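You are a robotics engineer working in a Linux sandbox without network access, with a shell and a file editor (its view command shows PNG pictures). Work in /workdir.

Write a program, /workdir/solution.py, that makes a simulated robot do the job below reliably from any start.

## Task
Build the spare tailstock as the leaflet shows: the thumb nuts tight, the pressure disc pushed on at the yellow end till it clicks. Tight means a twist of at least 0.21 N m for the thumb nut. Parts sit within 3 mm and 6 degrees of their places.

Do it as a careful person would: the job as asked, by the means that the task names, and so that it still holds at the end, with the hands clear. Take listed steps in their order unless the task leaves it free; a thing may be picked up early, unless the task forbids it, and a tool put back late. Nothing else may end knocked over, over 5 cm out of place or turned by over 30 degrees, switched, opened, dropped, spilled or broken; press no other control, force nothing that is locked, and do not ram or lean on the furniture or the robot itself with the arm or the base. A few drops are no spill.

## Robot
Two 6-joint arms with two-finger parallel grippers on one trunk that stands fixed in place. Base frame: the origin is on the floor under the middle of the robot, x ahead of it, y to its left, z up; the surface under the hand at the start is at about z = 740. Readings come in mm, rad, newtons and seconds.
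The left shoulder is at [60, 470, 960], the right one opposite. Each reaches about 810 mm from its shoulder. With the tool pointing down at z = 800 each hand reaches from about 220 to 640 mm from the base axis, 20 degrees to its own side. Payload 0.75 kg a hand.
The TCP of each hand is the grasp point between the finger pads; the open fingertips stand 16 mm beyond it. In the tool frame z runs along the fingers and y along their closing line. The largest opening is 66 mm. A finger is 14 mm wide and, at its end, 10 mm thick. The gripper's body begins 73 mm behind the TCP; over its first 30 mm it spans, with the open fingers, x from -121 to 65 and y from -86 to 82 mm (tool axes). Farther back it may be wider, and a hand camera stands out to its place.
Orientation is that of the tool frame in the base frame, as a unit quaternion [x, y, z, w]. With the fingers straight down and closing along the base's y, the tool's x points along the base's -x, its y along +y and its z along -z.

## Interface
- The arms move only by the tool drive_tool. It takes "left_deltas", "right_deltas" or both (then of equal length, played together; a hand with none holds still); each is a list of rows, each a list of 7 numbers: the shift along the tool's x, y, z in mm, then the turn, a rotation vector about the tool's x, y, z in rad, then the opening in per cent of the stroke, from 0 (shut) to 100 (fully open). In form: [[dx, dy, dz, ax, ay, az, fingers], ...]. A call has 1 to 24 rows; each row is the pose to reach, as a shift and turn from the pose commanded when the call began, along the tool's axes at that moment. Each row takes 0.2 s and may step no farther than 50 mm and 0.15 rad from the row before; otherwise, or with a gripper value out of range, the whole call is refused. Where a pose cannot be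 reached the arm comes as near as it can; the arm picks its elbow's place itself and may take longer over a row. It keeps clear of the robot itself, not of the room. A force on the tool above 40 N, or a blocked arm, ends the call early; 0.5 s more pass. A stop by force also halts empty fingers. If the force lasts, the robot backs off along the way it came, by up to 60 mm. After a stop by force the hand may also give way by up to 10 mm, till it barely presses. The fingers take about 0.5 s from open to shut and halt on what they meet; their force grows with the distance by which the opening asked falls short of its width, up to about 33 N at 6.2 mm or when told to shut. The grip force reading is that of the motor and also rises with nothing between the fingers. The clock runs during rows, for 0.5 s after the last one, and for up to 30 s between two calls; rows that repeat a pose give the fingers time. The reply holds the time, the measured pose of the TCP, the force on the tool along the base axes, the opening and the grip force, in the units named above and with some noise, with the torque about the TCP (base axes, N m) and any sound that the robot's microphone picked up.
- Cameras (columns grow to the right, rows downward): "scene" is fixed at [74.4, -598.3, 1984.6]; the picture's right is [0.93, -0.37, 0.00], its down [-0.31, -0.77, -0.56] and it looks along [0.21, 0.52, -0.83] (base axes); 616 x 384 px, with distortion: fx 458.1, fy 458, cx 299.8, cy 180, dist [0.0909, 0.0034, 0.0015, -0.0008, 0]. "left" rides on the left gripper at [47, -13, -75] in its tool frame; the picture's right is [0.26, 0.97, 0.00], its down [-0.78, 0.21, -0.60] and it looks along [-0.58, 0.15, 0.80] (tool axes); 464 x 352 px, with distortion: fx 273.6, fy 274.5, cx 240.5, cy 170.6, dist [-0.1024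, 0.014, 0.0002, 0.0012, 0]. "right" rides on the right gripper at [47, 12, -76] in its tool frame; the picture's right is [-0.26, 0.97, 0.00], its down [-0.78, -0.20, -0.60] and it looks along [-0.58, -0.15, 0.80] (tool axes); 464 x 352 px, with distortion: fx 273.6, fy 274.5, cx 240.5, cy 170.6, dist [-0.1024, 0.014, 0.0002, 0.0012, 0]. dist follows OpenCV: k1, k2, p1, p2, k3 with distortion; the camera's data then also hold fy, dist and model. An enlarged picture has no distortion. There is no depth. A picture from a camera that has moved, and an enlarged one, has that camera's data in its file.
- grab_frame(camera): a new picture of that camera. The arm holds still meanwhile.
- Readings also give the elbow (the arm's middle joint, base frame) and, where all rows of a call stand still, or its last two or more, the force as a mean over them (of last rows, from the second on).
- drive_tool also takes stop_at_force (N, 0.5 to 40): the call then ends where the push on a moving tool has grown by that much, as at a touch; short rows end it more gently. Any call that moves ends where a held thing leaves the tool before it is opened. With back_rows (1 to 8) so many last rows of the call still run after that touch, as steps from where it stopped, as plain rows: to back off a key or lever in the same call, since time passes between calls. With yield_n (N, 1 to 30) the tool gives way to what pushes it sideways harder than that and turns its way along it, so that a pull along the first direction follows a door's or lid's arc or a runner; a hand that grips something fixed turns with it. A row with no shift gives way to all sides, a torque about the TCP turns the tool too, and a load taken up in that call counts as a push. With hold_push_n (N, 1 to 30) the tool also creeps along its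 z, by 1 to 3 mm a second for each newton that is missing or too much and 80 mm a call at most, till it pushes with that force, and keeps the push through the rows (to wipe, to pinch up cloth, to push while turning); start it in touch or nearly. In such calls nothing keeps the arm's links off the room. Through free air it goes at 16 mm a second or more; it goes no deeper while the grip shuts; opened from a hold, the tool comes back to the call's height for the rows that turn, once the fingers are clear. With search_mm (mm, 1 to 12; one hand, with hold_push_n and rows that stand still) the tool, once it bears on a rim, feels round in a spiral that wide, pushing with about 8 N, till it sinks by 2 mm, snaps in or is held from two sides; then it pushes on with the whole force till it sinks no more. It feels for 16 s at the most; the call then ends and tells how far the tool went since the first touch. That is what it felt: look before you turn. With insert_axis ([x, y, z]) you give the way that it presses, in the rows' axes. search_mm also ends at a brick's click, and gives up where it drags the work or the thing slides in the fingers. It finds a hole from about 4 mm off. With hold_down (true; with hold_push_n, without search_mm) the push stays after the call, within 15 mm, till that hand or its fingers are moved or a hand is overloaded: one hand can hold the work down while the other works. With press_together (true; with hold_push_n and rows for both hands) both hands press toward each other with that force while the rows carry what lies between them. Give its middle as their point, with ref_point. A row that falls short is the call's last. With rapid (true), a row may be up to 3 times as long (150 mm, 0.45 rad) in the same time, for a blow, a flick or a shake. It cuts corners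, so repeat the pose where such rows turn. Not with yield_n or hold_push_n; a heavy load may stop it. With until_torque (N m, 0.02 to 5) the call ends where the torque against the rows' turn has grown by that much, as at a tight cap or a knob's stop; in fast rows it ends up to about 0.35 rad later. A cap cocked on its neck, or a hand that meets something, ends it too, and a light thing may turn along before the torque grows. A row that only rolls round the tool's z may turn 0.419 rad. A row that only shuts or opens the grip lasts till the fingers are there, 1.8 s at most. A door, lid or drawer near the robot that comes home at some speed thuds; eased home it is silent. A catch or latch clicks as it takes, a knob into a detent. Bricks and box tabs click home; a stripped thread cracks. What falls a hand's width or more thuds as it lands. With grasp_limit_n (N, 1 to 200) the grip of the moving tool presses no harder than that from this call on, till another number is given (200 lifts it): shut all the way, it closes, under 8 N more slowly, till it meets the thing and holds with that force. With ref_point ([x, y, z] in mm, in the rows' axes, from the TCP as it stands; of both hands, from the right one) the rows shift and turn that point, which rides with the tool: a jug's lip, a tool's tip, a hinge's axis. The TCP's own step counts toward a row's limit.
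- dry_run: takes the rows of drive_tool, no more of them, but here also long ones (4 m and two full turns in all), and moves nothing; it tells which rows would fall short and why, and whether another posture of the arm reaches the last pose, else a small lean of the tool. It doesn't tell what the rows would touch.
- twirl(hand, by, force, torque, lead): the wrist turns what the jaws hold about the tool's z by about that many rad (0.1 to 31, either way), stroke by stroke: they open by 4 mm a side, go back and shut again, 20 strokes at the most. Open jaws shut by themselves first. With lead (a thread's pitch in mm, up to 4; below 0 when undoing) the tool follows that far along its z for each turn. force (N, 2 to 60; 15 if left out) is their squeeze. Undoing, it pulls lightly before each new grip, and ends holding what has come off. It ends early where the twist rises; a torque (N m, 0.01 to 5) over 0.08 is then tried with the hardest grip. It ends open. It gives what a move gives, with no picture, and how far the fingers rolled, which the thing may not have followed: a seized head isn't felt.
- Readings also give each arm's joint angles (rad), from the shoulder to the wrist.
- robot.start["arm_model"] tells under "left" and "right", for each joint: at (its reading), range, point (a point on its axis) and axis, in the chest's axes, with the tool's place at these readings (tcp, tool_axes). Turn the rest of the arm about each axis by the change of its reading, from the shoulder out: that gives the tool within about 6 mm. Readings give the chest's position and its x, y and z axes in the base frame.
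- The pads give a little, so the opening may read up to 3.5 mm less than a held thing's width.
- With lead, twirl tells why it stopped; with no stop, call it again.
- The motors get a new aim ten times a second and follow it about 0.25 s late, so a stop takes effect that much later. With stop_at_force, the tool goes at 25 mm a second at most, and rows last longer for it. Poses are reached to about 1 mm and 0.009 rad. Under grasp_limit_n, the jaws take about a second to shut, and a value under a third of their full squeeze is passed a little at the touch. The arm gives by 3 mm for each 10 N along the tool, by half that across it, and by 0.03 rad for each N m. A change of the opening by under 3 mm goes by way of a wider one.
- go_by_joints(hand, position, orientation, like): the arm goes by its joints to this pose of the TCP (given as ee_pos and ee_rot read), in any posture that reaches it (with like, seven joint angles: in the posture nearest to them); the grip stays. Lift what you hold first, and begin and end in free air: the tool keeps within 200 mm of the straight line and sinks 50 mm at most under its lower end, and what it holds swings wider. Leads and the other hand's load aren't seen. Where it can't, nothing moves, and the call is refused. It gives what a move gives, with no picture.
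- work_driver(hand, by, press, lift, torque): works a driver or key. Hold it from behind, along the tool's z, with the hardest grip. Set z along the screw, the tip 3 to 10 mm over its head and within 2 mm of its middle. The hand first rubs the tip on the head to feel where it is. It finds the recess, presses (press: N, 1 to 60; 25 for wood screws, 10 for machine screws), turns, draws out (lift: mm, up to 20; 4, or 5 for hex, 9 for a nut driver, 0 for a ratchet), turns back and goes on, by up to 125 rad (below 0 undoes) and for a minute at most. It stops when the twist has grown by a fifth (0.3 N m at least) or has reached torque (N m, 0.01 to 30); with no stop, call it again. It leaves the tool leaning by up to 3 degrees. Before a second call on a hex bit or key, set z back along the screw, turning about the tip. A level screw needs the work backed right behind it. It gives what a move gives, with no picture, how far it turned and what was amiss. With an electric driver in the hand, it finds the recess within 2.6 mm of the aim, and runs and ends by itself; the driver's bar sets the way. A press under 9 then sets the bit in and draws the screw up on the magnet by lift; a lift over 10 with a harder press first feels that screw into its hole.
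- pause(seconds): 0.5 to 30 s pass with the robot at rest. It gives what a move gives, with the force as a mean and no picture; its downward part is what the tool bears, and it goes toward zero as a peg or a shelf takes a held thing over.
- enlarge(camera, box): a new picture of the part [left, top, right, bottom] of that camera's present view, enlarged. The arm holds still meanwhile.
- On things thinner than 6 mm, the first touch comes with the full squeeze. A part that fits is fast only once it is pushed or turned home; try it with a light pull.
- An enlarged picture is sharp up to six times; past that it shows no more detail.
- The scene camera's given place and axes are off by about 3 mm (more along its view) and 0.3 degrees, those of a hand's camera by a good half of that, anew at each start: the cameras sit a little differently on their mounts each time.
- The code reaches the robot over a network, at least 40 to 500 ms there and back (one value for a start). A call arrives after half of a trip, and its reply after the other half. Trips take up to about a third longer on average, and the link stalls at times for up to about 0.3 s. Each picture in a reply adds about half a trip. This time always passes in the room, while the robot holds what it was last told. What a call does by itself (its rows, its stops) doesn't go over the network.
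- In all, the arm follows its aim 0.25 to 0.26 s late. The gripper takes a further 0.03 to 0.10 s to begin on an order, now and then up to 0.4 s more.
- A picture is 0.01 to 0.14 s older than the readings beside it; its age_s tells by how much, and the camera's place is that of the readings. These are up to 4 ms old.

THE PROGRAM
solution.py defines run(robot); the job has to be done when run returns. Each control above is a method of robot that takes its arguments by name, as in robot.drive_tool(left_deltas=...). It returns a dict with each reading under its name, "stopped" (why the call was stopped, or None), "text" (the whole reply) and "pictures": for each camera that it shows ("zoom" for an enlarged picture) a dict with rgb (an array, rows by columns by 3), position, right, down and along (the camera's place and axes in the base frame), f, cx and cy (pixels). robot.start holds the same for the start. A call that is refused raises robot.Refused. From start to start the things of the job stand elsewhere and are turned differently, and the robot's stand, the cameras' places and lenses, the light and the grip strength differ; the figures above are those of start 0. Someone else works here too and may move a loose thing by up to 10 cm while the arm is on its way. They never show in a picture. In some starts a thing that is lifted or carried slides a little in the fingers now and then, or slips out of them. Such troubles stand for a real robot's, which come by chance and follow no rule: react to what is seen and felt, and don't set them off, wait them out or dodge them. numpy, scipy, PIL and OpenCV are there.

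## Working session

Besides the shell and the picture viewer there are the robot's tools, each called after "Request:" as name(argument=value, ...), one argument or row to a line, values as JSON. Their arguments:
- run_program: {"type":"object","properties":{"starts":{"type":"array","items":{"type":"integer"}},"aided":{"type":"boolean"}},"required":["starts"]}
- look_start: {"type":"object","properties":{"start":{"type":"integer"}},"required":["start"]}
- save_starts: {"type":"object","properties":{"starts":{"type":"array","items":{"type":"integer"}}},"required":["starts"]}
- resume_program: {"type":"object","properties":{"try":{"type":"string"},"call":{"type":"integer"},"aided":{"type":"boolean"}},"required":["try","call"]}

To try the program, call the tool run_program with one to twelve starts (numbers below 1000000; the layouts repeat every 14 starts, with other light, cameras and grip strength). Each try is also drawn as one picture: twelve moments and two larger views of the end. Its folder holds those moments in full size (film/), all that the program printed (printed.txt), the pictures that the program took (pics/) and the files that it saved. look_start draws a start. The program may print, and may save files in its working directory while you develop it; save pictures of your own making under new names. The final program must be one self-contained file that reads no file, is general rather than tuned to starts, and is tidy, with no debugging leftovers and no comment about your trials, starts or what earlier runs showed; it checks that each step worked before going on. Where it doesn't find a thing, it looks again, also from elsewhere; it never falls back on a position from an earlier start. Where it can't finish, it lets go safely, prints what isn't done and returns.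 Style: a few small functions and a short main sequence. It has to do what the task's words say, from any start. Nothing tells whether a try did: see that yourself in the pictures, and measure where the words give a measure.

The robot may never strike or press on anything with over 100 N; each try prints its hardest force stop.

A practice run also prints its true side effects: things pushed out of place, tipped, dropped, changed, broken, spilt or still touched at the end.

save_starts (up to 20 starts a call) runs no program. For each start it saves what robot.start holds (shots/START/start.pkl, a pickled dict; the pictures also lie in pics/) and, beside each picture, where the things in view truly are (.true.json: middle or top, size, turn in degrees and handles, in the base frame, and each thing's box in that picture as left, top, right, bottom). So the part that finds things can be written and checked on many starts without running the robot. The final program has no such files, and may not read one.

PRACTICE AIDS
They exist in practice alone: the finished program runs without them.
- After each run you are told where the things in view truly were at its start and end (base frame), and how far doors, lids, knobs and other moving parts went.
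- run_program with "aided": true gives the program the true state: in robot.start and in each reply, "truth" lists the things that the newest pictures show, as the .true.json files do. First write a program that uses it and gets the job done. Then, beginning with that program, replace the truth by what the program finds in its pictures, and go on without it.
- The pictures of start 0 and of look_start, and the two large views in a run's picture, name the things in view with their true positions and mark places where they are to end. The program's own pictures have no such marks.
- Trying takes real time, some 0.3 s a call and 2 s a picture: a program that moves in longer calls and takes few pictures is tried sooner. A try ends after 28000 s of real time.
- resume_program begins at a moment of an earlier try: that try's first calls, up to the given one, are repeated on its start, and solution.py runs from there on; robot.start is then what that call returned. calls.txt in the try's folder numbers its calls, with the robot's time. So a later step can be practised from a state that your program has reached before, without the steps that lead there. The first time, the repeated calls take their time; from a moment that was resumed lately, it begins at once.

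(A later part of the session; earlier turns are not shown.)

```bash
cd /workdir; cat src/d_arm.py
```

```text
# ------------------------------------------------------------------ the arms

UPPER, FORE, WRIST, KINK = np.hypot(300, 59.55), 300.0, 199.7, np.arctan2(59.55, 300)
LINKS = [(np.eye(4), Z), (np.eye(4), Y), (pose((59.55, 0, 300), -HALF / 2 * Y), Y),
         (pose(200 * X), X), (pose(100 * X), Y), (pose(104.7 * X), X)]
FLANGE = pose(95 * X, HALF / 2 * Y)
LIMITS = np.array([[-2.9, -1.7, 0.1, -2.9, 0.25, -2.9], [2.9, 1.17, 2.6, 2.9, 2.1, 2.9]])
FULL_REACH, CLEAR_HEIGHT = 601, TABLE + 125
EASY_BURDEN, FULL_BURDEN = 1130, 1205
DOWN = turned(Y, HALF)


class Trouble(Exception):
    """Something that keeps a step from being done."""


class Slipped(Exception):
    """The held part has left the fingers."""


def link_frames(shoulder, q):
    """The frames of the six links and of the tool."""
    frames = [pose(shoulder)]
    for (link, axis), angle in zip(LINKS, q):
        frames.append(frames[-1] @ link @ turned(axis, angle))
    return np.array([*frames[1:], frames[-1] @ FLANGE])


def solve(shoulder, T):
    """Joint angles for one or many tool poses, or as near as the arm reaches, and the reach that each asks for."""
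    wrist = T[..., :3, 3] - WRIST * T[..., :3, 2] - shoulder
    reach, waist = norm(wrist), np.arctan2(wrist[..., 1], wrist[..., 0])
    bend = np.arccos((reach.clip(50, FULL_REACH) ** 2 - UPPER ** 2 - FORE ** 2) / (2 * UPPER * FORE))
    lean = np.arccos(wrist[..., 2] / reach) - np.arctan2(FORE * np.sin(bend), UPPER + FORE * np.cos(bend))
    outward = np.stack([np.cos(waist), np.sin(waist), 0 * waist], -1)
    along = np.sin(lean + bend)[..., None] * outward + np.cos(lean + bend)[..., None] * Z
    across = np.cross(Z, outward)
    M = np.stack([along, across, np.cross(along, across)], -2) @ T[..., :3, :3]
    return np.stack([waist, lean - KINK, bend + KINK, np.arctan2(M[..., 1, 2], -M[..., 2, 2]),
                     np.arccos(M[..., 0, 2].clip(-1, 1)), np.arctan2(M[..., 0, 1], -M[..., 0, 0])], -1), reach


def levers(q):
    """How far the elbow, the wrist and the tool stand out from the shoulder."""
    _, lean, bend, roll, pitch, _ = np.moveaxis(q, -1, 0)
    hand_out = np.cos(pitch) * np.sin(lean + bend) + np.sin(pitch) * np.cos(roll) * np.cos(lean + bend)
    return np.cumsum([UPPER * np.sin(lean + KINK), FORE * np.sin(lean + bend), WRIST * hand_out], 0)


def burden(q, mass):
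    """The moment (kg mm) that the shoulder bears with this mass in the hand."""
    elbow, wrist, tool = levers(q)
    return 0.86 * elbow + 0.84 * wrist + (0.37 + mass) * tool


def pieces_of(six, shift, turn):
    return int(max(norm(six[:3]) / shift, norm(six[3:]) / turn)) + 1


def straight(start, end, step=35):
    """Poses along a straight way, without the first."""
    way = twist(inv(start) @ end)
    count = pieces_of(way, step, 0.1)
    return [start @ untwist(way * (k + 1) / count) for k in range(count)]


class Arm:
    """One arm: where its tool truly is, and moves that allow for the errors and the friction of its joints."""

    def __init__(self, bench, side):
        self.bench, self.robot, self.belief, self.side = bench, bench.robot, bench.belief, side
        self.sign = 1 if side == 'left' else -1
        self.shoulder, self.senses = np.array([60, 470 * self.sign, 960]), [-self.sign, 1, 1, -self.sign, 1, -self.sign]
        self.offsets, self.slack = self.belief.free.pop(), self.belief.free.pop()
        self.belief.renew(self.offsets, np.full(6, 0.035))
        self.q, self.opening, self.held, self.parked, self.clicked = np.zeros(6), 100, None, False, False
        self.learnt, self.doubt = np.zeros(15), np.diag(np.repeat([3, 0.004, 0.002], [3, 6, 6]) ** 2)
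        self.read(self.robot.start)
        self.lose_command()
        picture = self.robot.start['pictures'][side]
        self.camera = Camera(bench, side).put(inv(self.pose) @ frame_of(picture), loose(2, 0.005), self)

    def read(self, reply):
        q = np.delete(reply[f'{self.side}_joint angles'], 2) * self.senses
        self.belief.renew(self.slack, np.full(6, 0.002), 0.97 * np.exp(-norm(q - self.q) / 0.4))
        self.q, self.width, self.reply = q, reply[f'{self.side}_gripper_width'], reply

    @property
    def error(self):
        return self.belief.mean[self.offsets] + self.belief.mean[self.slack]

    @property
    def frames(self):
        return cached_frames(tuple(self.shoulder), tuple(self.q + self.error))

    @property
    def pose(self):
        return self.frames[-1]

    @property
    def centre(self):
        return self.pose[:3, 3]

    @property
    def kind(self):
        return hand(round(self.width * 2) / 2)

    @property
    def mass(self):
        return MASS[self.held.kind] if self.held else 0

    @property
    def torque(self):
        """The twist with which the wrist turns the hand about its own axis."""
        return -self.pose[:3, 2] @ self.reply[f'{self.side}_moment']

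    def solids(self):
        return [(self.kind, self.pose), (UPPER_ARM, self.frames[1]), (FOREARM, self.frames[2])]

    def motion(self, about):
        axes = np.array([frame[:3, :3] @ axis for frame, (_, axis) in zip(self.frames, LINKS)])
        out = np.zeros((6, len(self.belief.mean)))
        out[:, self.offsets] = out[:, self.slack] = np.c_[np.cross(axes, about - self.frames[:6, :3, 3]), axes].T
        return out

    def loosen(self, spread):
        self.belief.cov[self.slack, self.slack] += np.diag(np.square(spread))

    def joints(self, T):
        """The readings at which the tool is truly at this pose."""
        return solve(self.shoulder, np.array(T))[0] - self.error

    def aim(self, q, way=0):
        """The command that brings the joints to these readings when they move that way (1, -1, or 0 at rest)."""
        elbow, _, tool = levers(q)
        sag = np.array([0, 0.031 * burden(q, 1.8 * self.mass) - 1, 5 + 0.033 * self.mass * (tool - elbow), 0, 2, 0]) / 1000
        friction = np.array([2.5, 7.5 + 0.015 * burden(q, self.mass), 9, 3, 5, 3]) / 1000
        shift, lift, drag = np.split(self.learnt, [3, 9])
        return shifted(link_frames(self.shoulder, q - sag + lift + way * (friction + drag))[-1], shift)

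    def learn(self, miss, way, distance):
        """Put the miss of the joints down to a shift of the aim, to their sag and to their friction."""
        J = self.motion(self.centre)[:, self.offsets]
        miss, causes = J @ miss, np.c_[np.eye(6, 3), J, J * way]
        noise = np.diag(loose(0.7, 0.004) ** 2) + (J * np.where(way, 0.001, 0.01) ** 2) @ J.T
        jump = max(miss[:3] @ miss[:3] - 9, 0.05)
        self.doubt += np.diag(np.repeat([jump, 0.002 ** 2 * min(distance, 1), 0.0002 ** 2], [3, 6, 6]))
        gain = self.doubt @ causes.T @ np.linalg.inv(causes @ self.doubt @ causes.T + noise)
        self.learnt, self.doubt = self.learnt - gain @ miss, self.doubt - gain @ causes @ self.doubt

    def lose_command(self):
        self.command, self.adrift = self.aim(self.q), True

    def regain_command(self):
        """Rise a little, in free air, and so make the commanded pose a known one again."""
        q = self.joints(shifted(self.pose, 25 * Z)).clip(*LIMITS)
        T, like = self.aim(q), np.insert(q * self.senses, 2, 0).tolist()
        try:
            self.read(self.robot.go_by_joints(hand=self.side, position=T[:3, 3].tolist(), like=like,
                                              orientation=Rotation.from_matrix(T[:3, :3]).as_quat().tolist()))
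            self.command, self.adrift = T, False
        except self.robot.Refused:
            pass

    def send(self, commands, **options):
        """Go through commanded poses, in rows as short as they need to be."""
        rows = []
        for T in commands:
            last = rows[-1] if rows else self.command
            way = twist(inv(last) @ T)
            count = pieces_of(way, 48, 0.14)
            rows += [last @ untwist(way * (k + 1) / count) for k in range(count)]
        return self.play(rows, **options)

    def play(self, rows, **options):
        """Play rows, given as commanded poses; tells whether they ran to their end."""
        for first in range(0, len(rows), 24):
            deltas = [[*twist(inv(self.command) @ T).tolist(), self.opening] for T in rows[first:first + 24]]
            self.read(self.robot.drive_tool(**{f'{self.side}_deltas': deltas}, **options))
            self.command, self.parked = rows[first:first + 24][-1], False
            self.clicked |= 'snap' in self.reply['text'] or 'click' in self.reply['text']
            self.adrift |= 'out of reach' in self.reply['text'] or self.q[4] < 0
            if self.reply['stopped']:
                self.command, self.adrift = link_frames(self.shoulder, self.q)[-1], True
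            elif 'out of reach' in self.reply['text'] and norm((self.command - self.aim(self.q))[:3, 3]) > 15:
                self.lose_command()
            if self.held and (self.width < 8 or 'left the tool' in self.reply['text']):
                raise Slipped
            if self.reply['stopped']:
                return False
        return True

    def paced(self, path):
        """The path within the joints' ranges, in shorter steps where the shoulder lifts near its strength."""
        out = [self.q]
        for q in np.clip(path, *LIMITS):
            stride = 0.008 + 0.0004 * max(FULL_BURDEN - burden(q, self.mass), 0)
            out += list(np.linspace(out[-1], q, int(max(out[-1][1] - q[1], 0) / stride) + 2)[1:])
        return out[1:]

    def follow(self, path, learn=True, **options):
        """Go through these joint readings, leading each joint by its friction, and come to rest without strain."""
        path = self.paced(path)
        steps = np.diff([self.q, *path], axis=0)
        ways = np.sign(steps) * (abs(steps) > 0.001 / len(path))
        commands = [self.aim(q, way) for q, way in zip(path, ways)]
        done = self.send([*commands, commands[-1], self.aim(path[-1])], **options)
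        miss, distance = self.q - path[-1], abs(steps).sum(0).max()
        if done and learn and abs(miss).max() < 0.1:
            self.learn(miss, ways[-1], distance)
        return done

    def line(self, *poses, step=20, **options):
        legs = [straight(a, b, step) for a, b in zip([self.pose, *poses], poses)]
        return self.follow(self.joints(sum(legs, [])), **options)

    def settle(self, T, way, within):
        """Come to a pose in free air along a way; if it is missed sideways, draw back and come again."""
        for attempt in range(4):
            if not self.line(*[shifted(T, -8 * way)] * bool(attempt), T, step=5):
                return False
            if norm(np.cross(self.centre - T[:3, 3], way)) < within * (1 + attempt / 4):
                break
        return True

    def raised(self, T):
        """This pose, lifted till the hand and its load clear all that stands on the bench."""
        lowest = self.kind.bottom(T)
        if self.held:
            lowest = min(lowest, self.held.kind.bottom(T @ inv(self.pose) @ self.held.pose))
        return shifted(T, Z * max(0, CLEAR_HEIGHT - lowest))

    def travel(self, T):
        """Go up, over and down to a pose; where the hand has to turn, it does so away from the leaflet."""
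        for other in self.bench.arms:
            if other is not self and not other.parked and not self.bench.parking:
                other.park()
        if self.adrift and (self.raised(self.pose)[2, 3] < self.centre[2] + 5 or self.line(self.raised(self.pose))):
            self.regain_command()
        ends = [self.raised(self.pose), self.raised(T)]
        turning = norm(twist(inv(self.pose) @ T)[3:]) > 0.4 or norm(self.centre - T[:3, 3]) > 200
        inner = [shifted(end, X * min(0, 500 - end[0, 3]) * turning) for end in ends]
        first, last = self.joints(inner)
        count = int(max(abs(last - first) / [0.075, 0.09, 0.12, 0.12, 0.12, 0.11])) + 1
        over = [self.raised(link_frames(self.shoulder, q + self.error)[-1]) for q in np.linspace(first, last, count + 1)]
        legs = [(self.pose, ends[0]), (ends[0], inner[0]), (inner[1], ends[1]), (ends[1], T)]
        up, back, out, down = [straight(a, b) if norm((a - b)[:3, 3]) > 1 else [] for a, b in legs]
        return self.follow(self.joints(up + back + over[1:] + out + down))

    def park(self):
        """Go aside to where the arm hides least of the bench from the fixed camera."""
        def hiding(T):
            points = link_frames(self.shoulder, solve(self.shoulder, T)[0])[[1, 2, 4, 6], :3, 3]
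            points = np.linspace(points[:-1], points[1:], 5).reshape(-1, 3)
            eye = self.bench.camera.pose[:3, 3]
            spots = eye + (points - eye) * (eye[2] - TABLE) / np.maximum(eye[2] - points[:, 2:], 50)
            return np.maximum(0, 110 - (abs(spots[:, :2] - [450, 40]) - [230, 560]).max(1)).sum()

        poses = [pose(self.shoulder, Z * self.sign * waist) @ pose((out, 0, -40)) @ DOWN
                 for waist, out in product((0.8, 1.1, 1.4, 1.7), (300, 380, 460))]
        self.bench.parking = True
        self.travel(min(poses, key=hiding))
        self.bench.parking, self.parked = False, True

    def sweep(self, T, way, radius):
        """Bear lightly toward a pose that something blocks, and circle about it, so that the load finds its way."""
        across = unit(np.cross(way, X))
        angles = np.linspace(0, 1.25 * FULL, 21)[:, None]
        circle = np.minimum(1, 0.35 + angles / 2) * (np.cos(angles) * across + np.sin(angles) * np.cross(way, across))
        self.follow(self.joints([shifted(T, radius * shift) for shift in circle]), learn=False)

    def roll(self, angle, step, **options):
        """Turn the hand about its own axis; tells whether it ran to its end."""
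        count = int(abs(angle) / step) + 1
        return self.play([self.command @ turned(Z, angle * (k + 1) / count) for k in range(count)], **options)

    def grip(self, width):
        self.opening = float(np.clip(100 * width / STROKE, 0, 100))
        self.send([self.command] * 3)


cached_frames = lru_cache(8)(link_frames)
```

```bash
cd /workdir; cat src/c_sight.py
```

```text
# ------------------------------------------------------------------ what is known, and how well

class Belief:
    """The errors of all joint readings, camera mounts and poses of things, kept by one Kalman filter."""

    def __init__(self, slots=30):
        self.mean, self.cov = np.zeros(6 * slots), np.zeros((6 * slots, 6 * slots))
        self.free = [slice(6 * i, 6 * i + 6) for i in range(slots)]

    def renew(self, slot, spread, keep=0.0):
        """Forget the six errors in this slot, all but the given share."""
        self.mean[slot] *= keep
        self.cov[slot] *= keep
        self.cov[:, slot] *= keep
        self.cov[slot, slot] += np.diag(np.square(spread)) * (1 - keep ** 2)


def loose(shift, turn):
    return np.repeat([shift, turn], 3)


def flat(shift, turn, height=0.1):
    return np.array([shift, shift, height, 0.001, 0.001, turn])


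class Body:
    """A thing or a camera that stands in the room or rides on a parent, at a pose that is not known exactly."""

    def __init__(self, belief, kind=None):
        self.belief, self.kind, self.slot = belief, kind, belief.free.pop()
        self.local = self.parent = self.seat = None

    def put(self, local, spread, parent=None):
        self.local, self.parent = local, parent
        self.pivot = apply(local, self.kind.centre) if self.kind else local[:3, 3]
        self.belief.renew(self.slot, spread)
        return self

    def loosen(self, spread):
        """Allow for a small unseen move."""
        self.belief.cov[self.slot, self.slot] += np.diag(np.square(spread))

    @property
    def base(self):
        return self.parent.pose if self.parent else np.eye(4)

    @property
    def pose(self):
        error = self.belief.mean[self.slot]
        return self.base @ pose(self.pivot + error[:3], error[3:]) @ shifted(self.local, -self.pivot)

    @property
    def centre(self):
        return apply(self.pose, self.kind.centre)

    def motion(self, about):
        """How each error of the belief shifts and turns this body at the given point."""
        out = self.parent.motion(about) if self.parent else np.zeros((6, len(self.belief.mean)))
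        base = self.base
        axes = base[:3, :3]
        out[:3, self.slot] = np.c_[axes, np.cross(axes.T, about - apply(base, self.pivot)).T]
        out[3:, self.slot] = np.c_[0 * axes, axes]
        return out


# ------------------------------------------------------------------ pictures

TRUST = np.array([1, 1, 0.7, 1, 1, 1, 0.3, 0, 1])
TINTED = np.eye(9, 4)


def frame_of(picture):
    u, _, v = np.linalg.svd(np.c_[picture['right'], picture['down'], picture['along']])
    T = pose(picture['position'])
    T[:3, :3] = u @ v
    return T


def lens_of(picture):
    return np.array([[picture['f'], 0, picture['cx'] - 0.5],
                     [0, picture.get('fy', picture['f']), picture['cy'] - 0.5], [0, 0, 1]])


def project(lens, points):
    pixels = points @ lens.T
    return pixels[..., :2] / np.maximum(pixels[..., 2:], 1e-3)


def on_level(frame, lens, pixels, height):
    """Where the rays of these pixels meet a level plane."""
    rays = np.c_[pixels, np.ones(len(pixels))] @ (frame[:3, :3] @ np.linalg.inv(lens)).T
    return frame[:3, 3] + rays * (height - frame[2, 3]) / np.minimum(rays[:, 2:], -1e-3)


def hues(colours):
    return np.log((colours[..., ::2] + 1.0) / (colours[..., 1:2] + 1.0))


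def bench_colour(picture):
    """The commonest hue where this camera looks at the bench, at a standard brightness."""
    rgb = cv2.blur(np.float32(picture['rgb']), (5, 5))
    rows, columns = np.nonzero(rgb.mean(2) > 60)
    spots = on_level(frame_of(picture), lens_of(picture), np.c_[columns, rows], TABLE)
    colours = rgb[rows, columns][(abs(spots[:, :2] - [450, 0]) < [200, 600]).all(1)]
    alike = (norm(hues(colours) - hue) < 0.03 for hue in hues(colours[::len(colours) // 60 + 1]))
    colour = np.median(colours[max(alike, key=np.sum)], 0)
    return colour * 140 / colour[1]


def exposure(rgb, colour):
    """How much brighter than the given colour the bench is in this picture."""
    rgb = cv2.blur(np.float32(rgb), (5, 5))[::4, ::4]
    bench = rgb[(norm(hues(rgb) - hues(colour)) < 0.035) & (rgb[..., 1] > 0.5 * colour[1])]
    return np.percentile(bench[:, 1], 65) / colour[1] if len(bench) > 200 else 1


def ramp(values, low, high):
    return np.clip((values - low) / (high - low), 0, 1)


class View:
    """One picture, with what is needed to lay the outlines of solids over it."""

    def __init__(self, picture, camera, aim=np.eye(4)):
        self.camera, self.aim, self.lens = camera, aim, lens_of(picture)
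        self.rgb = np.float32(picture['rgb'] / exposure(picture['rgb'], camera.colour))
        self.size = np.array(self.rgb.shape[1::-1])
        self.image = cv2.GaussianBlur(np.sqrt(self.rgb.clip(0) / 255), (0, 0), 0.6)
        shade = np.log((255 * self.image ** 2 + 10) / np.float32(camera.colour + 10))
        red, green, blue = cv2.split(shade)
        gold = (ramp(green - blue + 0.12 * ramp(green, 0.17, 0.27), 0.26, 0.38)
                * ramp(red - green + 0.2 * ramp(green, 0.15, 0.3), 0.02, 0.08))
        self.tints = cv2.merge([ramp(green - red, 0.07, 0.19) * ramp(green - blue, -0.35, -0.15), gold,
                                ramp(red - green, 0.06, 0.13) * (1 - gold), ramp(green, 0, -1.3)])
        self.cool, self.light, self.fields = (blue - red) * (1 - self.tints[..., GREEN]), green, []

    @property
    def frame(self):
        return self.camera.pose @ self.aim

    def pixels(self, points):
        return project(self.lens, apply(inv(self.frame), points))

    def field(self, level):
        """Gradients of the tints and the run of all edges, blurred by 2 ** level pixels."""
        if not self.fields:
            across, down = (cv2.Sobel(self.image, -1, *order) / 8 for order in ((1, 0), (0, 1)))
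            run = np.dstack([(across ** 2 - down ** 2).sum(2), 2 * (across * down).sum(2)])
            run *= 0.4 / (norm(run)[..., None] + 0.025 ** 2)
            slopes = [cv2.Sobel(self.tints, -1, *order) / 8 for order in ((1, 0), (0, 1))]
            self.fields = [cv2.GaussianBlur(np.dstack([*slopes, run]), (0, 0), 0.8)]
            self.fields.append(cv2.GaussianBlur(self.fields[0], (0, 0), 1.6) * 2)
        while len(self.fields) <= level:
            self.fields.append(cv2.GaussianBlur(self.fields[-1], (0, 0), 3)[::2, ::2] * 2)
        return self.fields[level], 2 ** max(level - 1, 0)

    def edges(self, solid, placed, others, about, step=4):
        """The visible edges of a placed solid: their pixels, normals, paints and flow under a small motion."""
        frame = self.frame
        T = inv(frame) @ placed
        eye = inv(T)[:3, 3]
        ends, share = solid.outline(eye, step * max(norm(eye - solid.centre), 80) / self.lens[0, 0])
        a, b = apply(T, solid.vertices[ends[:, 0]]), apply(T, solid.vertices[ends[:, 1]])
        points = a + (b - a) * share
        pixel = project(self.lens, points)
        inside = (points[:, 2] > 10) & (pixel > 3).all(1) & (pixel < self.size - 4).all(1)
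        points, pixel, side = points[inside], pixel[inside], unit(np.cross(points, b - a)[inside])
        rays = unit(np.vstack([points + 0.08 * side, points - 0.08 * side])) @ frame[:3, :3].T
        depth, normal, paint = first_hits(frame[:3, 3], rays, [(solid, placed), *others])
        depth, normal, paint = depth.reshape(2, -1) - norm(points), normal.reshape(2, -1, 3), paint.reshape(2, -1)
        differ = (abs(depth[0] - depth[1]) > 2) | (np.sum(normal[0] * normal[1], 1) < 0.88) | (paint[0] != paint[1])
        weight = TRUST[paint].min(0)
        shown = differ & (depth.max(0) > -0.6) & (abs(depth.min(0)) < 4) & (weight > 0)
        points, pixel = points[shown], pixel[shown]
        slope = (self.lens[:2] - pixel[:, :, None] * Z) / points[:, 2, None, None] @ frame[:3, :3].T
        lever = apply(frame, points) - about
        return SimpleNamespace(pixel=pixel, normal=unit(side[shown, :2]), paint=paint.T[shown], weight=weight[shown],
                               flow=np.dstack([slope, np.cross(lever[:, None], slope)]),
                               scale=self.lens[0, 0] / points[:, 2])

    def peaks(self, edges, reach):
        """Along each edge's normal: where the picture has edges, and how well their colours suit."""
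        steps = np.arange(-reach - 2, reach + 2.1, 0.5)
        spots = np.float32(edges.pixel[:, None] + steps[:, None] * edges.normal[:, None])
        along = np.float32(edges.normal[:, None, ::-1] * [1.2, -1.2])
        image = sum(cv2.remap(self.image, spots + k * along, None, cv2.INTER_CUBIC, None, cv2.BORDER_REPLICATE)
                    for k in (-1, 0, 1)) / 3
        slope = norm(image[:, 4:-2] - image[:, 2:-4])
        before, here, after = slope[:, :-2], slope[:, 1:-1], slope[:, 2:]
        peak = (here > before) & (here >= after)
        place = steps[4:-4] + peak * 0.25 * (after - before) / np.maximum(2 * here - after - before, 1e-6)
        tints = cv2.remap(self.tints, spots, None, cv2.INTER_LINEAR, None, cv2.BORDER_REPLICATE)
        ahead, behind = TINTED[edges.paint[:, 0]][:, None], TINTED[edges.paint[:, 1]][:, None]
        change = np.sum((tints[:, 8:] - tints[:, :-8]) * (ahead - behind), 2)
        same = np.sum(np.minimum(tints[:, 8:], tints[:, :-8]) * ahead, 2)
        plain = 1 - np.minimum(tints[:, 8:], tints[:, :-8])[..., :3].max(2)
        suits = np.where((ahead != behind).any(2), ramp(change, 0, 0.3), np.where(ahead.any(2), ramp(same, 0, 0.5), plain))
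        return place, peak * suits * here ** 2 / (here ** 2 + 0.03 ** 2)

    def search(self, edges, spread, draws=400):
        """The small motion within this spread that lays the edges best over the picture, and its merit."""
        some = slice(None, None, len(edges.pixel) // 120 + 1)
        pixel, normal, paint, weight = edges.pixel[some], edges.normal[some], edges.paint[some], edges.weight[some]
        change = TINTED[paint[:, 0]] - TINTED[paint[:, 1]]
        run = np.c_[normal[:, 0] ** 2 - normal[:, 1] ** 2, 2 * normal.prod(1)] * np.where(change.any(1), 0.3, 1)[:, None]
        wish = np.float32(np.c_[change * normal[:, :1], change * normal[:, 1:], run] * (weight / weight.sum())[:, None])
        root = np.linalg.cholesky(spread)
        flow = edges.flow[some].reshape(-1, 6) @ root
        _, sweep, turn = np.linalg.svd(flow / len(pixel) ** 0.5, full_matrices=False)
        root, flow = root @ turn.T, np.float32(flow @ turn.T)
        top = int(np.clip(np.log2(sweep[0] / 3), 0, 3))
        tries = RANDOM.normal(size=(draws, 6)) * 1.2
        for level in (top, *range(top, -1, -1), 0):
            field, shrink = self.field(level)
            spots = np.int32((np.float32(tries) @ flow.T + np.float32(pixel.ravel())) / shrink + 0.5)
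            index = spots[:, 1::2].clip(0, len(field) - 1) * field.shape[1] + spots[:, ::2].clip(0, field.shape[1] - 1)
            merit = 2.5 * field.reshape(-1, 10).take(index, 0).reshape(len(tries), -1) @ wish.ravel()
            order = np.argsort(np.sum(tries ** 2, 1) / 100 - merit)
            best = tries[order[:draws // 16]]
            stir = RANDOM.normal(size=(7 * len(best), 6)) * np.minimum(0.5, 0.6 * 2 ** level / (sweep + 1e-6))
            tries = np.vstack([best, np.repeat(best, 7, 0) + stir])
        return root @ best[0], merit[order[0]]


def first_hits(eye, rays, solids):
    depth, normal, paint = np.full(len(rays), 1e6), np.zeros((len(rays), 3)), np.full(len(rays), NOTHING)
    for solid, T in solids:
        near, facing, colour = solid.cast(apply(inv(T), eye), rays @ T[:3, :3])
        nearer = near < depth
        depth[nearer], normal[nearer], paint[nearer] = near[nearer], facing[nearer] @ T[:3, :3].T, colour[nearer]
    return depth, normal, paint


def nearest_edges(place, strength, shift, blur):
    pull = strength * np.exp(-0.5 * ((place - shift[:, None]) / blur) ** 2)
    total = pull.sum(1)
    return (pull * place).sum(1) / (total + 1e-9), total / (total + 0.15)


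def fit(view, body, others, enough=0.45, search=True):
    """Lay a body over the picture and, if enough of its edges agree, learn from it.

    Gives the share of the edges that agree, how many were in sight, and the pose found.
    """
    belief = body.belief
    before, about = belief.mean.copy(), body.centre
    link = body.motion(about) - view.camera.motion(about)
    ray = about - view.frame[:3, 3]
    bias = np.hypot(0.15, 0.6 * norm(ray) / view.lens[0, 0]) / body.kind.radius
    size_error = np.r_[ray * bias, 0, 0, 0]
    spread = link @ belief.cov @ link.T + np.diag(loose(0.12, bias) ** 2) + np.outer(size_error, size_error)
    gain = belief.cov @ link.T
    for blurs in [None] * search + [(2.5, 2, 1.5, 1.2), (1.2, 1, 0.8, 0.8)]:
        edges = view.edges(body.kind, body.pose, others, about)
        if edges.weight.sum() < 8:
            belief.mean = before
            return SimpleNamespace(share=0, seen=0, pose=body.pose)
        moved, step = link @ (belief.mean - before), np.zeros(6)
        if blurs is None:
            if np.einsum('nij,jk,nik', edges.flow, spread, edges.flow) / len(edges.flow) > 2 ** 2:
                step = view.search(edges, spread, 800)[0]
        else:
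            rows = np.einsum('ni,nij->nj', edges.normal, edges.flow)
            peaks = view.peaks(edges, int(3 * blurs[0] + 1))
            for blur in blurs:
                shift, agree = nearest_edges(*peaks, rows @ step, blur)
                weight = agree * edges.weight
                weight *= min(0.5, 30 / (weight.sum() + 1e-9)) / (0.4 ** 2 + (0.2 * edges.scale) ** 2)
                told = (rows.T * weight) @ rows
                step = np.linalg.solve(np.eye(6) + spread @ told, spread @ rows.T @ (weight * shift) - moved)
        belief.mean = before + gain @ np.linalg.solve(spread, moved + step)
    result = SimpleNamespace(share=np.average(agree, weights=edges.weight), seen=edges.weight.sum(), pose=body.pose)
    if result.share >= enough:
        belief.cov -= gain @ told @ np.linalg.solve(np.eye(6) + spread @ told, gain.T)
        belief.cov = (belief.cov + belief.cov.T) / 2
    else:
        belief.mean = before
    return result
```

```bash
cd /workdir; cat src/e_bench.py src/f_find.py src/g_plan.py
```

```text
# ------------------------------------------------------------------ the bench and its cameras

class Camera(Body):
    def __init__(self, bench, name):
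        super().__init__(bench.belief)
        self.robot, self.name, self.first = bench.robot, name, bench.robot.start['pictures'][name]
        self.size, self.colour = np.array(self.first['rgb'].shape[1::-1]), None

    def pixels(self, points):
        """Where points lie in the camera's own, distorted picture."""
        points = apply(inv(self.pose), points)
        plane = (points[:, :2] / points[:, 2:].clip(1)).clip(-1.2, 1.2)
        plane *= 1 + self.first['dist'][0] * norm(plane)[:, None] ** 2
        return project(lens_of(self.first), np.c_[plane, np.ones(len(plane))])

    def picture(self, points=None):
        """An enlarged picture that holds these points, as far as they are in view; else the whole view."""
        low, high = np.zeros(2), self.size
        if points is not None:
            pixels = self.pixels(points).clip(0, self.size)
            half = self.size * np.clip((np.ptp(pixels, axis=0) / self.size).max(), 1 / 6, 1) / 2
            middle = ((pixels.min(0) + pixels.max(0)) / 2).clip(half, self.size - half)
            low, high = middle - half, middle + half
        corners = np.r_[low, high].round().astype(int).tolist()
        picture = self.robot.enlarge(camera=self.name, box=corners)['pictures']['zoom']
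        if self.colour is None:
            self.colour = bench_colour(picture)
        frame = self.pose
        return dict(picture, position=frame[:3, 3], right=frame[:3, 0], down=frame[:3, 1], along=frame[:3, 2])


class Bench:
    """The robot, the things on the bench and all that is known of them."""

    def __init__(self, robot):
        self.robot, self.belief, self.parking, self.front = robot, Belief(), False, None
        self.things = [Body(self.belief, kind) for kind in KINDS for _ in range(kind.count)]
        self.plate = self.things[0]
        self.camera = Camera(self, 'scene')
        self.camera.put(frame_of(self.camera.first), np.zeros(6))
        self.arms = [Arm(self, side) for side in ('left', 'right')]

    def known(self, *kinds):
        return [thing for thing in self.things if thing.local is not None and thing.kind in (kinds or KINDS)]

    def missing(self, *kinds):
        return [thing for thing in self.things if thing.local is None and thing.kind in kinds]

    def lying(self, *kinds):
        """The known parts that are neither held nor built in."""
        return [thing for thing in self.known(*kinds) if not thing.parent and thing.kind not in FIXTURES]

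    def nearer_arm(self, point):
        return min(self.arms, key=lambda arm: norm(point - arm.shoulder))

    def solids(self, but=None):
        placed = [(thing.kind, thing.pose) for thing in self.known() if thing is not but]
        return placed + [solid for arm in self.arms if arm is not but for solid in arm.solids()]

    def cloud(self, but=None):
        return np.vstack([apply(thing.pose, thing.kind.cloud) for thing in self.known() if thing is not but])

    def fit(self, view, body, **options):
        return fit(view, body, self.solids(but=body), **options)

    def measure(self, view, body, spread, mover=None):
        """Fit a body after a move, its own or another's, of about this size or several times as much.

        Tells whether the body was found.
        """
        belief = self.belief
        tries = [(0.5, belief.mean, belief.cov)]
        for scale in (1, 5, 10):
            belief.mean, belief.cov = tries[0][1].copy(), tries[0][2].copy()
            (mover or body).loosen(scale * spread)
            tries.append((self.fit(view, body, enough=0).share - scale / 250, belief.mean, belief.cov))
            if tries[-1][0] > 0.7:
                break
        merit, belief.mean, belief.cov = max(tries, key=lambda entry: entry[0])
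        return merit > 0.5


# ------------------------------------------------------------------ finding things

NEAR, FAR = (180, -590), (730, 680)


def from_above(pictures, camera, low, high):
    """The pictures of one camera, joined into a view straight down with one pixel to a millimetre of bench."""
    frame = frame_of(pictures[0])
    x, y, z = frame[:3, 3]
    joined = dict(position=[x, y, z], right=-Y, down=-X, along=-Z, f=z - TABLE, cx=high[1] - y, cy=high[0] - x)
    aim, size = inv(frame) @ frame_of(joined), (int(high[1] - low[1]), int(high[0] - low[0]))
    total, weight = np.zeros((size[1], size[0], 3), np.float32) + 0.001 * camera.colour, 0.001
    for picture in pictures:
        warp = lens_of(joined) @ aim[:3, :3].T @ np.linalg.inv(lens_of(picture))
        inner = np.pad(np.ones(np.subtract(picture['rgb'].shape[:2], 4), np.uint8), 2)
        share = cv2.warpPerspective(cv2.distanceTransform(inner, cv2.DIST_L1, 3), warp, size)[..., None] ** 2
        rgb = np.float32(picture['rgb'] / exposure(picture['rgb'], camera.colour))
        total, weight = total + share * cv2.warpPerspective(rgb, warp, size, flags=cv2.INTER_CUBIC), weight + share
    return View(dict(joined, rgb=total / weight), camera, aim)


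def silhouette(canvas, solid, pixels):
    """Paint a solid, given the pixels of its vertices, on the canvas."""
    for piece in np.split(pixels, solid.splits):
        if abs(piece).max() < 8000:
            cv2.fillConvexPoly(canvas, cv2.convexHull(np.int32(piece * 8)), 1, shift=3)
    return canvas


def best_match(view, kind, placed, small, shrink):
    """How well the kind's silhouette suits a shrunken map of evidence, and the pose nearby where it suits best."""
    pixels = (view.pixels(apply(placed, kind.vertices)).clip(-300, 1500) + 0.5) / shrink - 0.5
    corner, reach = np.int32(pixels.min(0)) - 2, int((0.4 * kind.radius + 6) / shrink)
    size = np.int32(pixels.max(0)) + 4 - corner
    mask = silhouette(np.zeros(size[::-1], np.float32), kind, pixels - corner)
    around = cv2.warpAffine(small, np.c_[np.eye(2), reach - corner], (size + 2 * reach).tolist())
    _, score, _, at = cv2.minMaxLoc(cv2.matchTemplate(around, mask, cv2.TM_CCOEFF))
    return score / mask.var() / mask.size, shifted(placed, shrink * np.array([reach - at[1], reach - at[0], 0]))


def settled(fixtures, kind, placed):
    """The same pose, at the height of the bench or of the fixture that it is over."""
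    middle, lift = apply(placed, kind.centre), 0
    for fixture, back in fixtures:
        if kind not in FIXTURES and (abs(apply(back, middle)[:2]) < fixture.vertices.max(0)[:2]).all():
            lift = PLATE_TOP if fixture is PLATE else 18 if kind is SPINDLE else 9
    return shifted(placed, Z * (TABLE + lift - kind.bottom(placed)))


def guesses(view, kind, evidence, fixtures, wanted):
    """For the likeliest blobs of evidence, the poses at which the kind's silhouette suits them, with their scores."""
    smooth = cv2.blur(cv2.blur(evidence, (kind.girth,) * 2), (int(kind.radius),) * 2)
    smooth -= cv2.blur(evidence, (int(4 * kind.radius),) * 2)
    shrink = 1 + kind.girth // 14 + (kind.radius > 50)
    small = cv2.resize(evidence, None, None, 1 / shrink, 1 / shrink, cv2.INTER_AREA)
    for (fixture, back), turn in product(fixtures, (0, HALF)):
        if fixture is STAND and kind in ON_STAND:
            yield 0.45, inv(back) @ turned(Z, turn) @ pose(ON_STAND[kind], ON_SIDE)
    for _ in range(2 * wanted + 2):
        _, strength, _, seed = cv2.minMaxLoc(smooth)
        if strength < 0.06:
            return
        cv2.circle(smooth, seed, int(1.2 * kind.radius), 0, -1)
        found = []
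        for lie, span, _ in kind.lies:
            spot = on_level(view.frame, view.lens, [seed], apply(lie, kind.centre)[2])[0] * [1, 1, 0]
            headings = np.arange(0, max(span - 1e-3, 1e-3), HALF / (6 + 2 * int(kind.radius / 12)))
            tries = [best_match(view, kind, settled(fixtures, kind, pose(spot, Z * heading) @ lie), small, shrink)
                     for heading in headings]
            found += [(score, settled(fixtures, kind, placed)) for i, (score, placed) in enumerate(tries)
                      if score >= max(tries[i - 1][0], tries[(i + 1) % len(tries)][0])]
        best = max(score for score, _ in found)
        yield from [(score, placed) for score, placed in found if score > max(0.2, best * (0.5 if kind is NUT else 0.75))]


def leaflet(view):
    """A mask of the leaflet at the back of the bench, whose drawings look like parts."""
    paper = cv2.morphologyEx(np.uint8(abs(view.cool - 0.085) < 0.04), cv2.MORPH_OPEN, np.ones((7, 7)))
    paper[max(int(view.pixels([[600, 0, TABLE]])[0, 1]), 0):] = 0
    patches = [patch for patch in cv2.findContours(paper, cv2.RETR_EXTERNAL, cv2.CHAIN_APPROX_SIMPLE)[0]
               if cv2.contourArea(patch) > 1500]
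    mask = np.zeros_like(view.cool)
    return cv2.fillConvexPoly(mask, cv2.convexHull(np.vstack(patches)), 1) if patches else mask


def evidence_for(bench, view, kind):
    """How much each pixel looks like the kind, leaving out the floor, the leaflet and the things already known."""
    steel = np.max([ramp(view.cool, 0.08, 0.16), ramp(view.light, 0.15, 0.3), 0.5 * ramp(view.light, -0.1, -0.4)], 0)
    evidence = np.max([steel if paint == STEEL else view.tints[..., paint] for paint in kind.colours], 0)
    if STEEL in kind.colours and view.camera is bench.camera:
        evidence[FAR[0] - bench.front:] = 0
    known = leaflet(view)
    for solid, placed in bench.solids():
        if solid not in FIXTURES or set(solid.colours) & set(kind.colours):
            silhouette(known, solid, view.pixels(apply(placed, solid.vertices)))
    return evidence * (1 - cv2.dilate(known, np.ones((5, 5))))


def find(bench, top, kind, view=None, hints=()):
    """Look for the missing things of a kind in a view from above; a finer view of the same moment may judge."""
    missing = bench.missing(kind)
    view, others, ranked, found = view or top, bench.solids(), [], []
    fixtures = [(thing.kind, inv(thing.pose)) for thing in bench.known(*FIXTURES)]
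    ideas = [*hints, *guesses(top, kind, evidence_for(bench, top, kind), fixtures, len(missing))] if missing else []
    for score, placed in ideas:
        trial = fit(view, missing[0].put(placed, flat(5, 0.15, 0.5)), others, enough=2)
        missing[0].local = None
        ranked.append((trial.share + score / 2, trial.pose))
    for merit, placed in sorted(ranked, key=lambda entry: -entry[0]):
        apart = [norm((thing.centre - apply(placed, kind.centre))[:2]) for thing in bench.known(kind)]
        if missing and merit > (0.68 if kind in FIXTURES else 0.8) and min(apart, default=99) > 25:
            resting = settled(fixtures, kind, placed)
            found.append(missing.pop(0).put(resting if placed[2, 3] < resting[2, 3] + 6 else placed, flat(7, 0.03, 0.3)))
            if view is not top:
                found[-1].loosen(flat(20, 0.2, 0))
                bench.fit(view, found[-1], enough=0, search=False)
    return found


def front_edge(top):
    """The x at which the bench ends toward the robot, or drops out of sight."""
    floor = np.median(top.light[-120:], 1) < -0.2
    return NEAR[0] + 120 - int(np.r_[floor, True].argmax())


def survey(bench):
    """With the arms aside, look for all missing things with the fixed camera."""
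    for arm in bench.arms:
        arm.park()
    tiles = [box((x - 145, x + 145), (y - 170, y + 170), [TABLE]) for x in (325, 585) for y in (-420, -110, 200, 510)]
    top = from_above([bench.camera.picture(tile) for tile in tiles], bench.camera, NEAR, FAR)
    bench.front = front_edge(top)
    for kind in KINDS:
        find(bench, top, kind)


# ------------------------------------------------------------------ choosing grips

NEVER, RELAY, BRINK = 1e3, 2.0, 75


@lru_cache
def grips(kind):
    """The ways to hold a kind: the tool's poses in its frame, with widths and costs."""
    found = []
    for (point, depth, closing, width, cost), pitch in product(kind.holds, np.arange(0, FULL, HALF / 36)):
        T = pose(point) @ turned(Z, HALF / 2 * closing[0]) @ turned(Y, pitch) @ pose(-depth * Z)
        if hand(width + 3, True).clearance(apply(inv(T), kind.cloud)).min() > 0.5:
            found.append(SimpleNamespace(pose=T, pad=depth * Z, width=width, cost=cost))
    return found


def askew(arm, tools, grip):
    """Tool poses, rolled a little about the pads where they are out of reach, and by how much.

    A part that is gripped so turns with the pads as they close.
    """
    outward = np.sum(unit(tools[:, :3, 3] - arm.shoulder) * tools[:, :3, 1], 1)
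    excess = np.maximum(solve(arm.shoulder, tools)[1] - FULL_REACH + 12, 0)
    rolls = np.clip(-excess * outward / (WRIST * outward ** 2 + 5), -0.22, 0.22)
    turns = np.tile(np.eye(4), (len(rolls), 1, 1))
    turns[:, :3, :3] = Rotation.from_rotvec(rolls[:, None] * X).as_matrix()
    return tools @ (pose(grip.pad) @ turns @ pose(-grip.pad)), abs(rolls)


def strain(arm, tools, width=STROKE, mass=0):
    """How awkward each of these tool poses is for the arm, going by its joints, the bench and the leaflet."""
    costs, fair = np.full(tools.shape[:-2], NEVER), tools[..., 2, 2] < -0.35
    tools = tools[fair]
    q, reach = solve(arm.shoulder, tools)
    beyond = np.c_[LIMITS[0] - q + arm.error, q - arm.error - LIMITS[1], abs(q[:, 3]) - 1.9].max(1)
    x, height = (tools[:, row, :3] @ hand(width, True).corners.T + tools[:, row, 3:] for row in (0, 2))
    height -= TABLE
    behind = (x - 0.35 * height).max(1) - np.maximum(590, tools[:, 0, 3] + 20)
    cost = 3 * (1 + tools[:, 2, 2]) + (np.maximum(reach - 550, 0) / 45) ** 2 + np.maximum(behind, 0) / 20
    cost += 2 * np.maximum(beyond + 0.2, 0) + 0.1 * np.maximum(20 - height[:, hand(width, True).corners[:, 2] < -30].min(1), 0)
    cost += (np.maximum(burden(q, mass) - EASY_BURDEN + 30, 0) / 45) ** 2
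    costs[fair] = np.where((reach > FULL_REACH - 2) | (beyond > 0) | (height.min(1) < 1.5), NEVER, cost)
    return costs


def gap(cloud, tool, width):
    """The least distance from the hand at this pose to other things, less a margin round the palm."""
    near = apply(inv(tool), cloud)
    spans = np.where(near[:, 2:] < -48, [145, 105, 220], [45, 45 + width / 2, 48])
    near = np.vstack([near[(abs(near) < spans).all(1)], 99 * Z])
    return (hand(width, True).clearance(near) - 8 * ramp(near[:, 2], -25, -65)).min()


def backed(tool, distance):
    """A tool pose, drawn back between upward and along the fingers, so that they pass a part between them."""
    return tool @ pose(distance * unit(unit(tool[2, :3] * [1, 0, 1]) - Z))


def relay_poses(cloud, kind, front):
    """Poses in which a part can be set down for a while, at roomy places that suit both arms."""
    free = np.ones((800, 1400), np.uint8)
    free[tuple((cloud[:, :2] + [0, 700]).clip(0, [799, 1399]).astype(int).T)] = 0
    room = cv2.distanceTransform(cv2.erode(free, np.ones((9, 9))), cv2.DIST_L2, 3)
    room[:front + 15] = 0
    spots = box(np.arange(260, 561, 10), np.arange(-330, 331, 10), [0])
    for lie, span, steady in kind.lies:
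        for heading in np.arange(0, span + 0.01, HALF / 6) if steady else []:
            footprint = apply(turned(Z, heading) @ lie, kind.cloud[::len(kind.cloud) // 80]) + 700 * Y
            least = room[tuple(np.int32(spots[:, None] + footprint)[..., :2].T)].min(0)
            merit = np.minimum(least, 36) - (abs(spots[:, 1]) + spots[:, 0]) / 8 - NEVER * (least < 8)
            merit += np.minimum(spots[:, 0] - front, BRINK) / 3
            for _ in range(5 if span else 8):
                if merit.max() > -NEVER / 2:
                    yield pose(spots[merit.argmax()], Z * heading) @ lie
                    merit[norm(spots - spots[merit.argmax()]) < 80] = -NEVER


def cheapest_route(costs, crowding):
    """The cheapest legs from station 0 to station 1; costs go by station, holder and symmetry."""
    checked = np.zeros(costs.shape, bool)
    while True:
        best = costs.min(2)
        total, ahead = dijkstra((best[:, None] + best).min(2) + RELAY, indices=1, return_predecessors=True)
        legs, here = [], 0
        while here != 1:
            legs.append((here, ahead[here], (best[here] + best[ahead[here]]).argmin()))
            here = ahead[here]
        ends = [(station, holder) for *stations, holder in legs for station in stations]
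        if total[0] > NEVER or all(checked[end][costs[end].argmin()] for end in ends):
            return total[0], legs
        for end in ends:
            while not checked[(entry := (*end, costs[end].argmin()))] and costs[entry] < NEVER:
                costs[entry] += crowding(*entry)
                checked[entry] = True


def plan(bench, thing, seat, relays=False):
    """The first leg of the easiest way to bring a part to its seat, directly or by setting it down in between."""
    kind, cloud = thing.kind, bench.cloud(but=thing)
    spare = relay_poses(cloud, kind, bench.front) if relays else []
    stations = np.array([thing.pose, bench.plate.pose @ seat.pose, *spare])
    poses, holders = stations[:, None] @ kind.symmetries, list(product(bench.arms, grips(kind)))
    entry = pose(seat.way * (seat.entries[0] + 5)) @ poses[1]

    def effort(arm, grip, tools):
        return strain(arm, tools, grip.width + 10, MASS[kind]) + grip.cost / 2

    costs = np.stack([effort(arm, grip, poses @ grip.pose) for arm, grip in holders], 1)
    costs[2:] += np.maximum(bench.front + BRINK - stations[2:, 0, 3], 0)[:, None, None] / 30
    picks = [askew(arm, poses[0] @ grip.pose, grip) for arm, grip in holders]
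    for h, ((arm, grip), (tools, rolls)) in enumerate(zip(holders, picks)):
        costs[0, h] = effort(arm, grip, tools) + 13 * rolls
        costs[0, h] += 0.6 if arm.parked else 0.15 * norm((tools - arm.pose)[:, :3, :3], (1, 2))
        costs[1, h] = np.maximum(costs[1, h], effort(arm, grip, entry @ grip.pose))
        costs[1, h] += (np.maximum(solve(arm.shoulder, entry @ grip.pose)[1] - 570, 0) / 15) ** 2
        if kind is NUT:
            costs[1, h] += 120 * (1 + (entry @ grip.pose)[:, 2, 2]) + 0.1 * abs(arm.joints(entry @ grip.pose)[:, 5] + 2)

    def crowding(station, holder, symmetry):
        grip = holders[holder][1]
        tool = poses[station, symmetry] @ grip.pose if station else picks[holder][0][symmetry]
        width = min(grip.width + (6 if station else 10), STROKE)
        room = min(gap(cloud, backed(tool, out), width) for out in (0, 20, 40))
        return NEVER if room < -2 else (max(8 - room, 0) / 6) ** 3

    total, legs = cheapest_route(costs, crowding)
    if total > 2 * RELAY + 1.7 and not relays:
        return plan(bench, thing, seat, True)
    _, stop, holder = legs[0]
    start, end = costs[0, holder].argmin(), costs[stop, holder].argmin()
    return SimpleNamespace(cost=total, thing=thing, arm=holders[holder][0], grip=holders[holder][1], legs=len(legs),
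                           pick=inv(thing.pose) @ picks[holder][0][start], start=kind.symmetries[start],
                           end=kind.symmetries[end] @ inv(kind.symmetries[start]),
                           origin=thing.pose, relay=stations[stop] if stop != 1 else None)


def heave(bench, arm):
    """A path of the joints that spares the shoulder: the elbow lifts the load and the wrist swings it inward."""
    cloud, kind, local = bench.cloud(but=arm.held), arm.held.kind, inv(arm.pose) @ arm.held.pose
    waist, lean, bend, roll, _, spin = arm.q
    ends = RANDOM.uniform([waist - 0.3, lean, KINK + 0.18, -0.8, 1, roll + spin - 0.9],
                          [waist + 0.3, lean, max(bend - 0.2, KINK + 0.2), 0.8, 2.1, roll + spin + 0.9], (3000, 6))
    costs = np.maximum(burden(ends, arm.mass), EASY_BURDEN) / 15 + norm(ends - arm.q)
    shares = np.linspace(0, 1, 21)[1:, None] ** [2, 1, 0.8, 2, 2, 2]

    def roomy(q):
        tool = link_frames(arm.shoulder, q + arm.error)[-1]
        near = apply(inv(tool @ local), cloud[norm(cloud - tool[:3, 3]) < kind.radius + 50])
        return (min(kind.bottom(tool @ local) - TABLE, kind.clearance(np.vstack([near, 999 * Z])).min()) > 10
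                and gap(cloud, tool, round(arm.width)) > 6)

    paths = [arm.q + (end - arm.q) * shares for end in ends.clip(*LIMITS)[costs.argsort()[:900]]]
    return next((path for path in paths if all(map(roomy, path[:3:-2]))), paths[0][:6])
```

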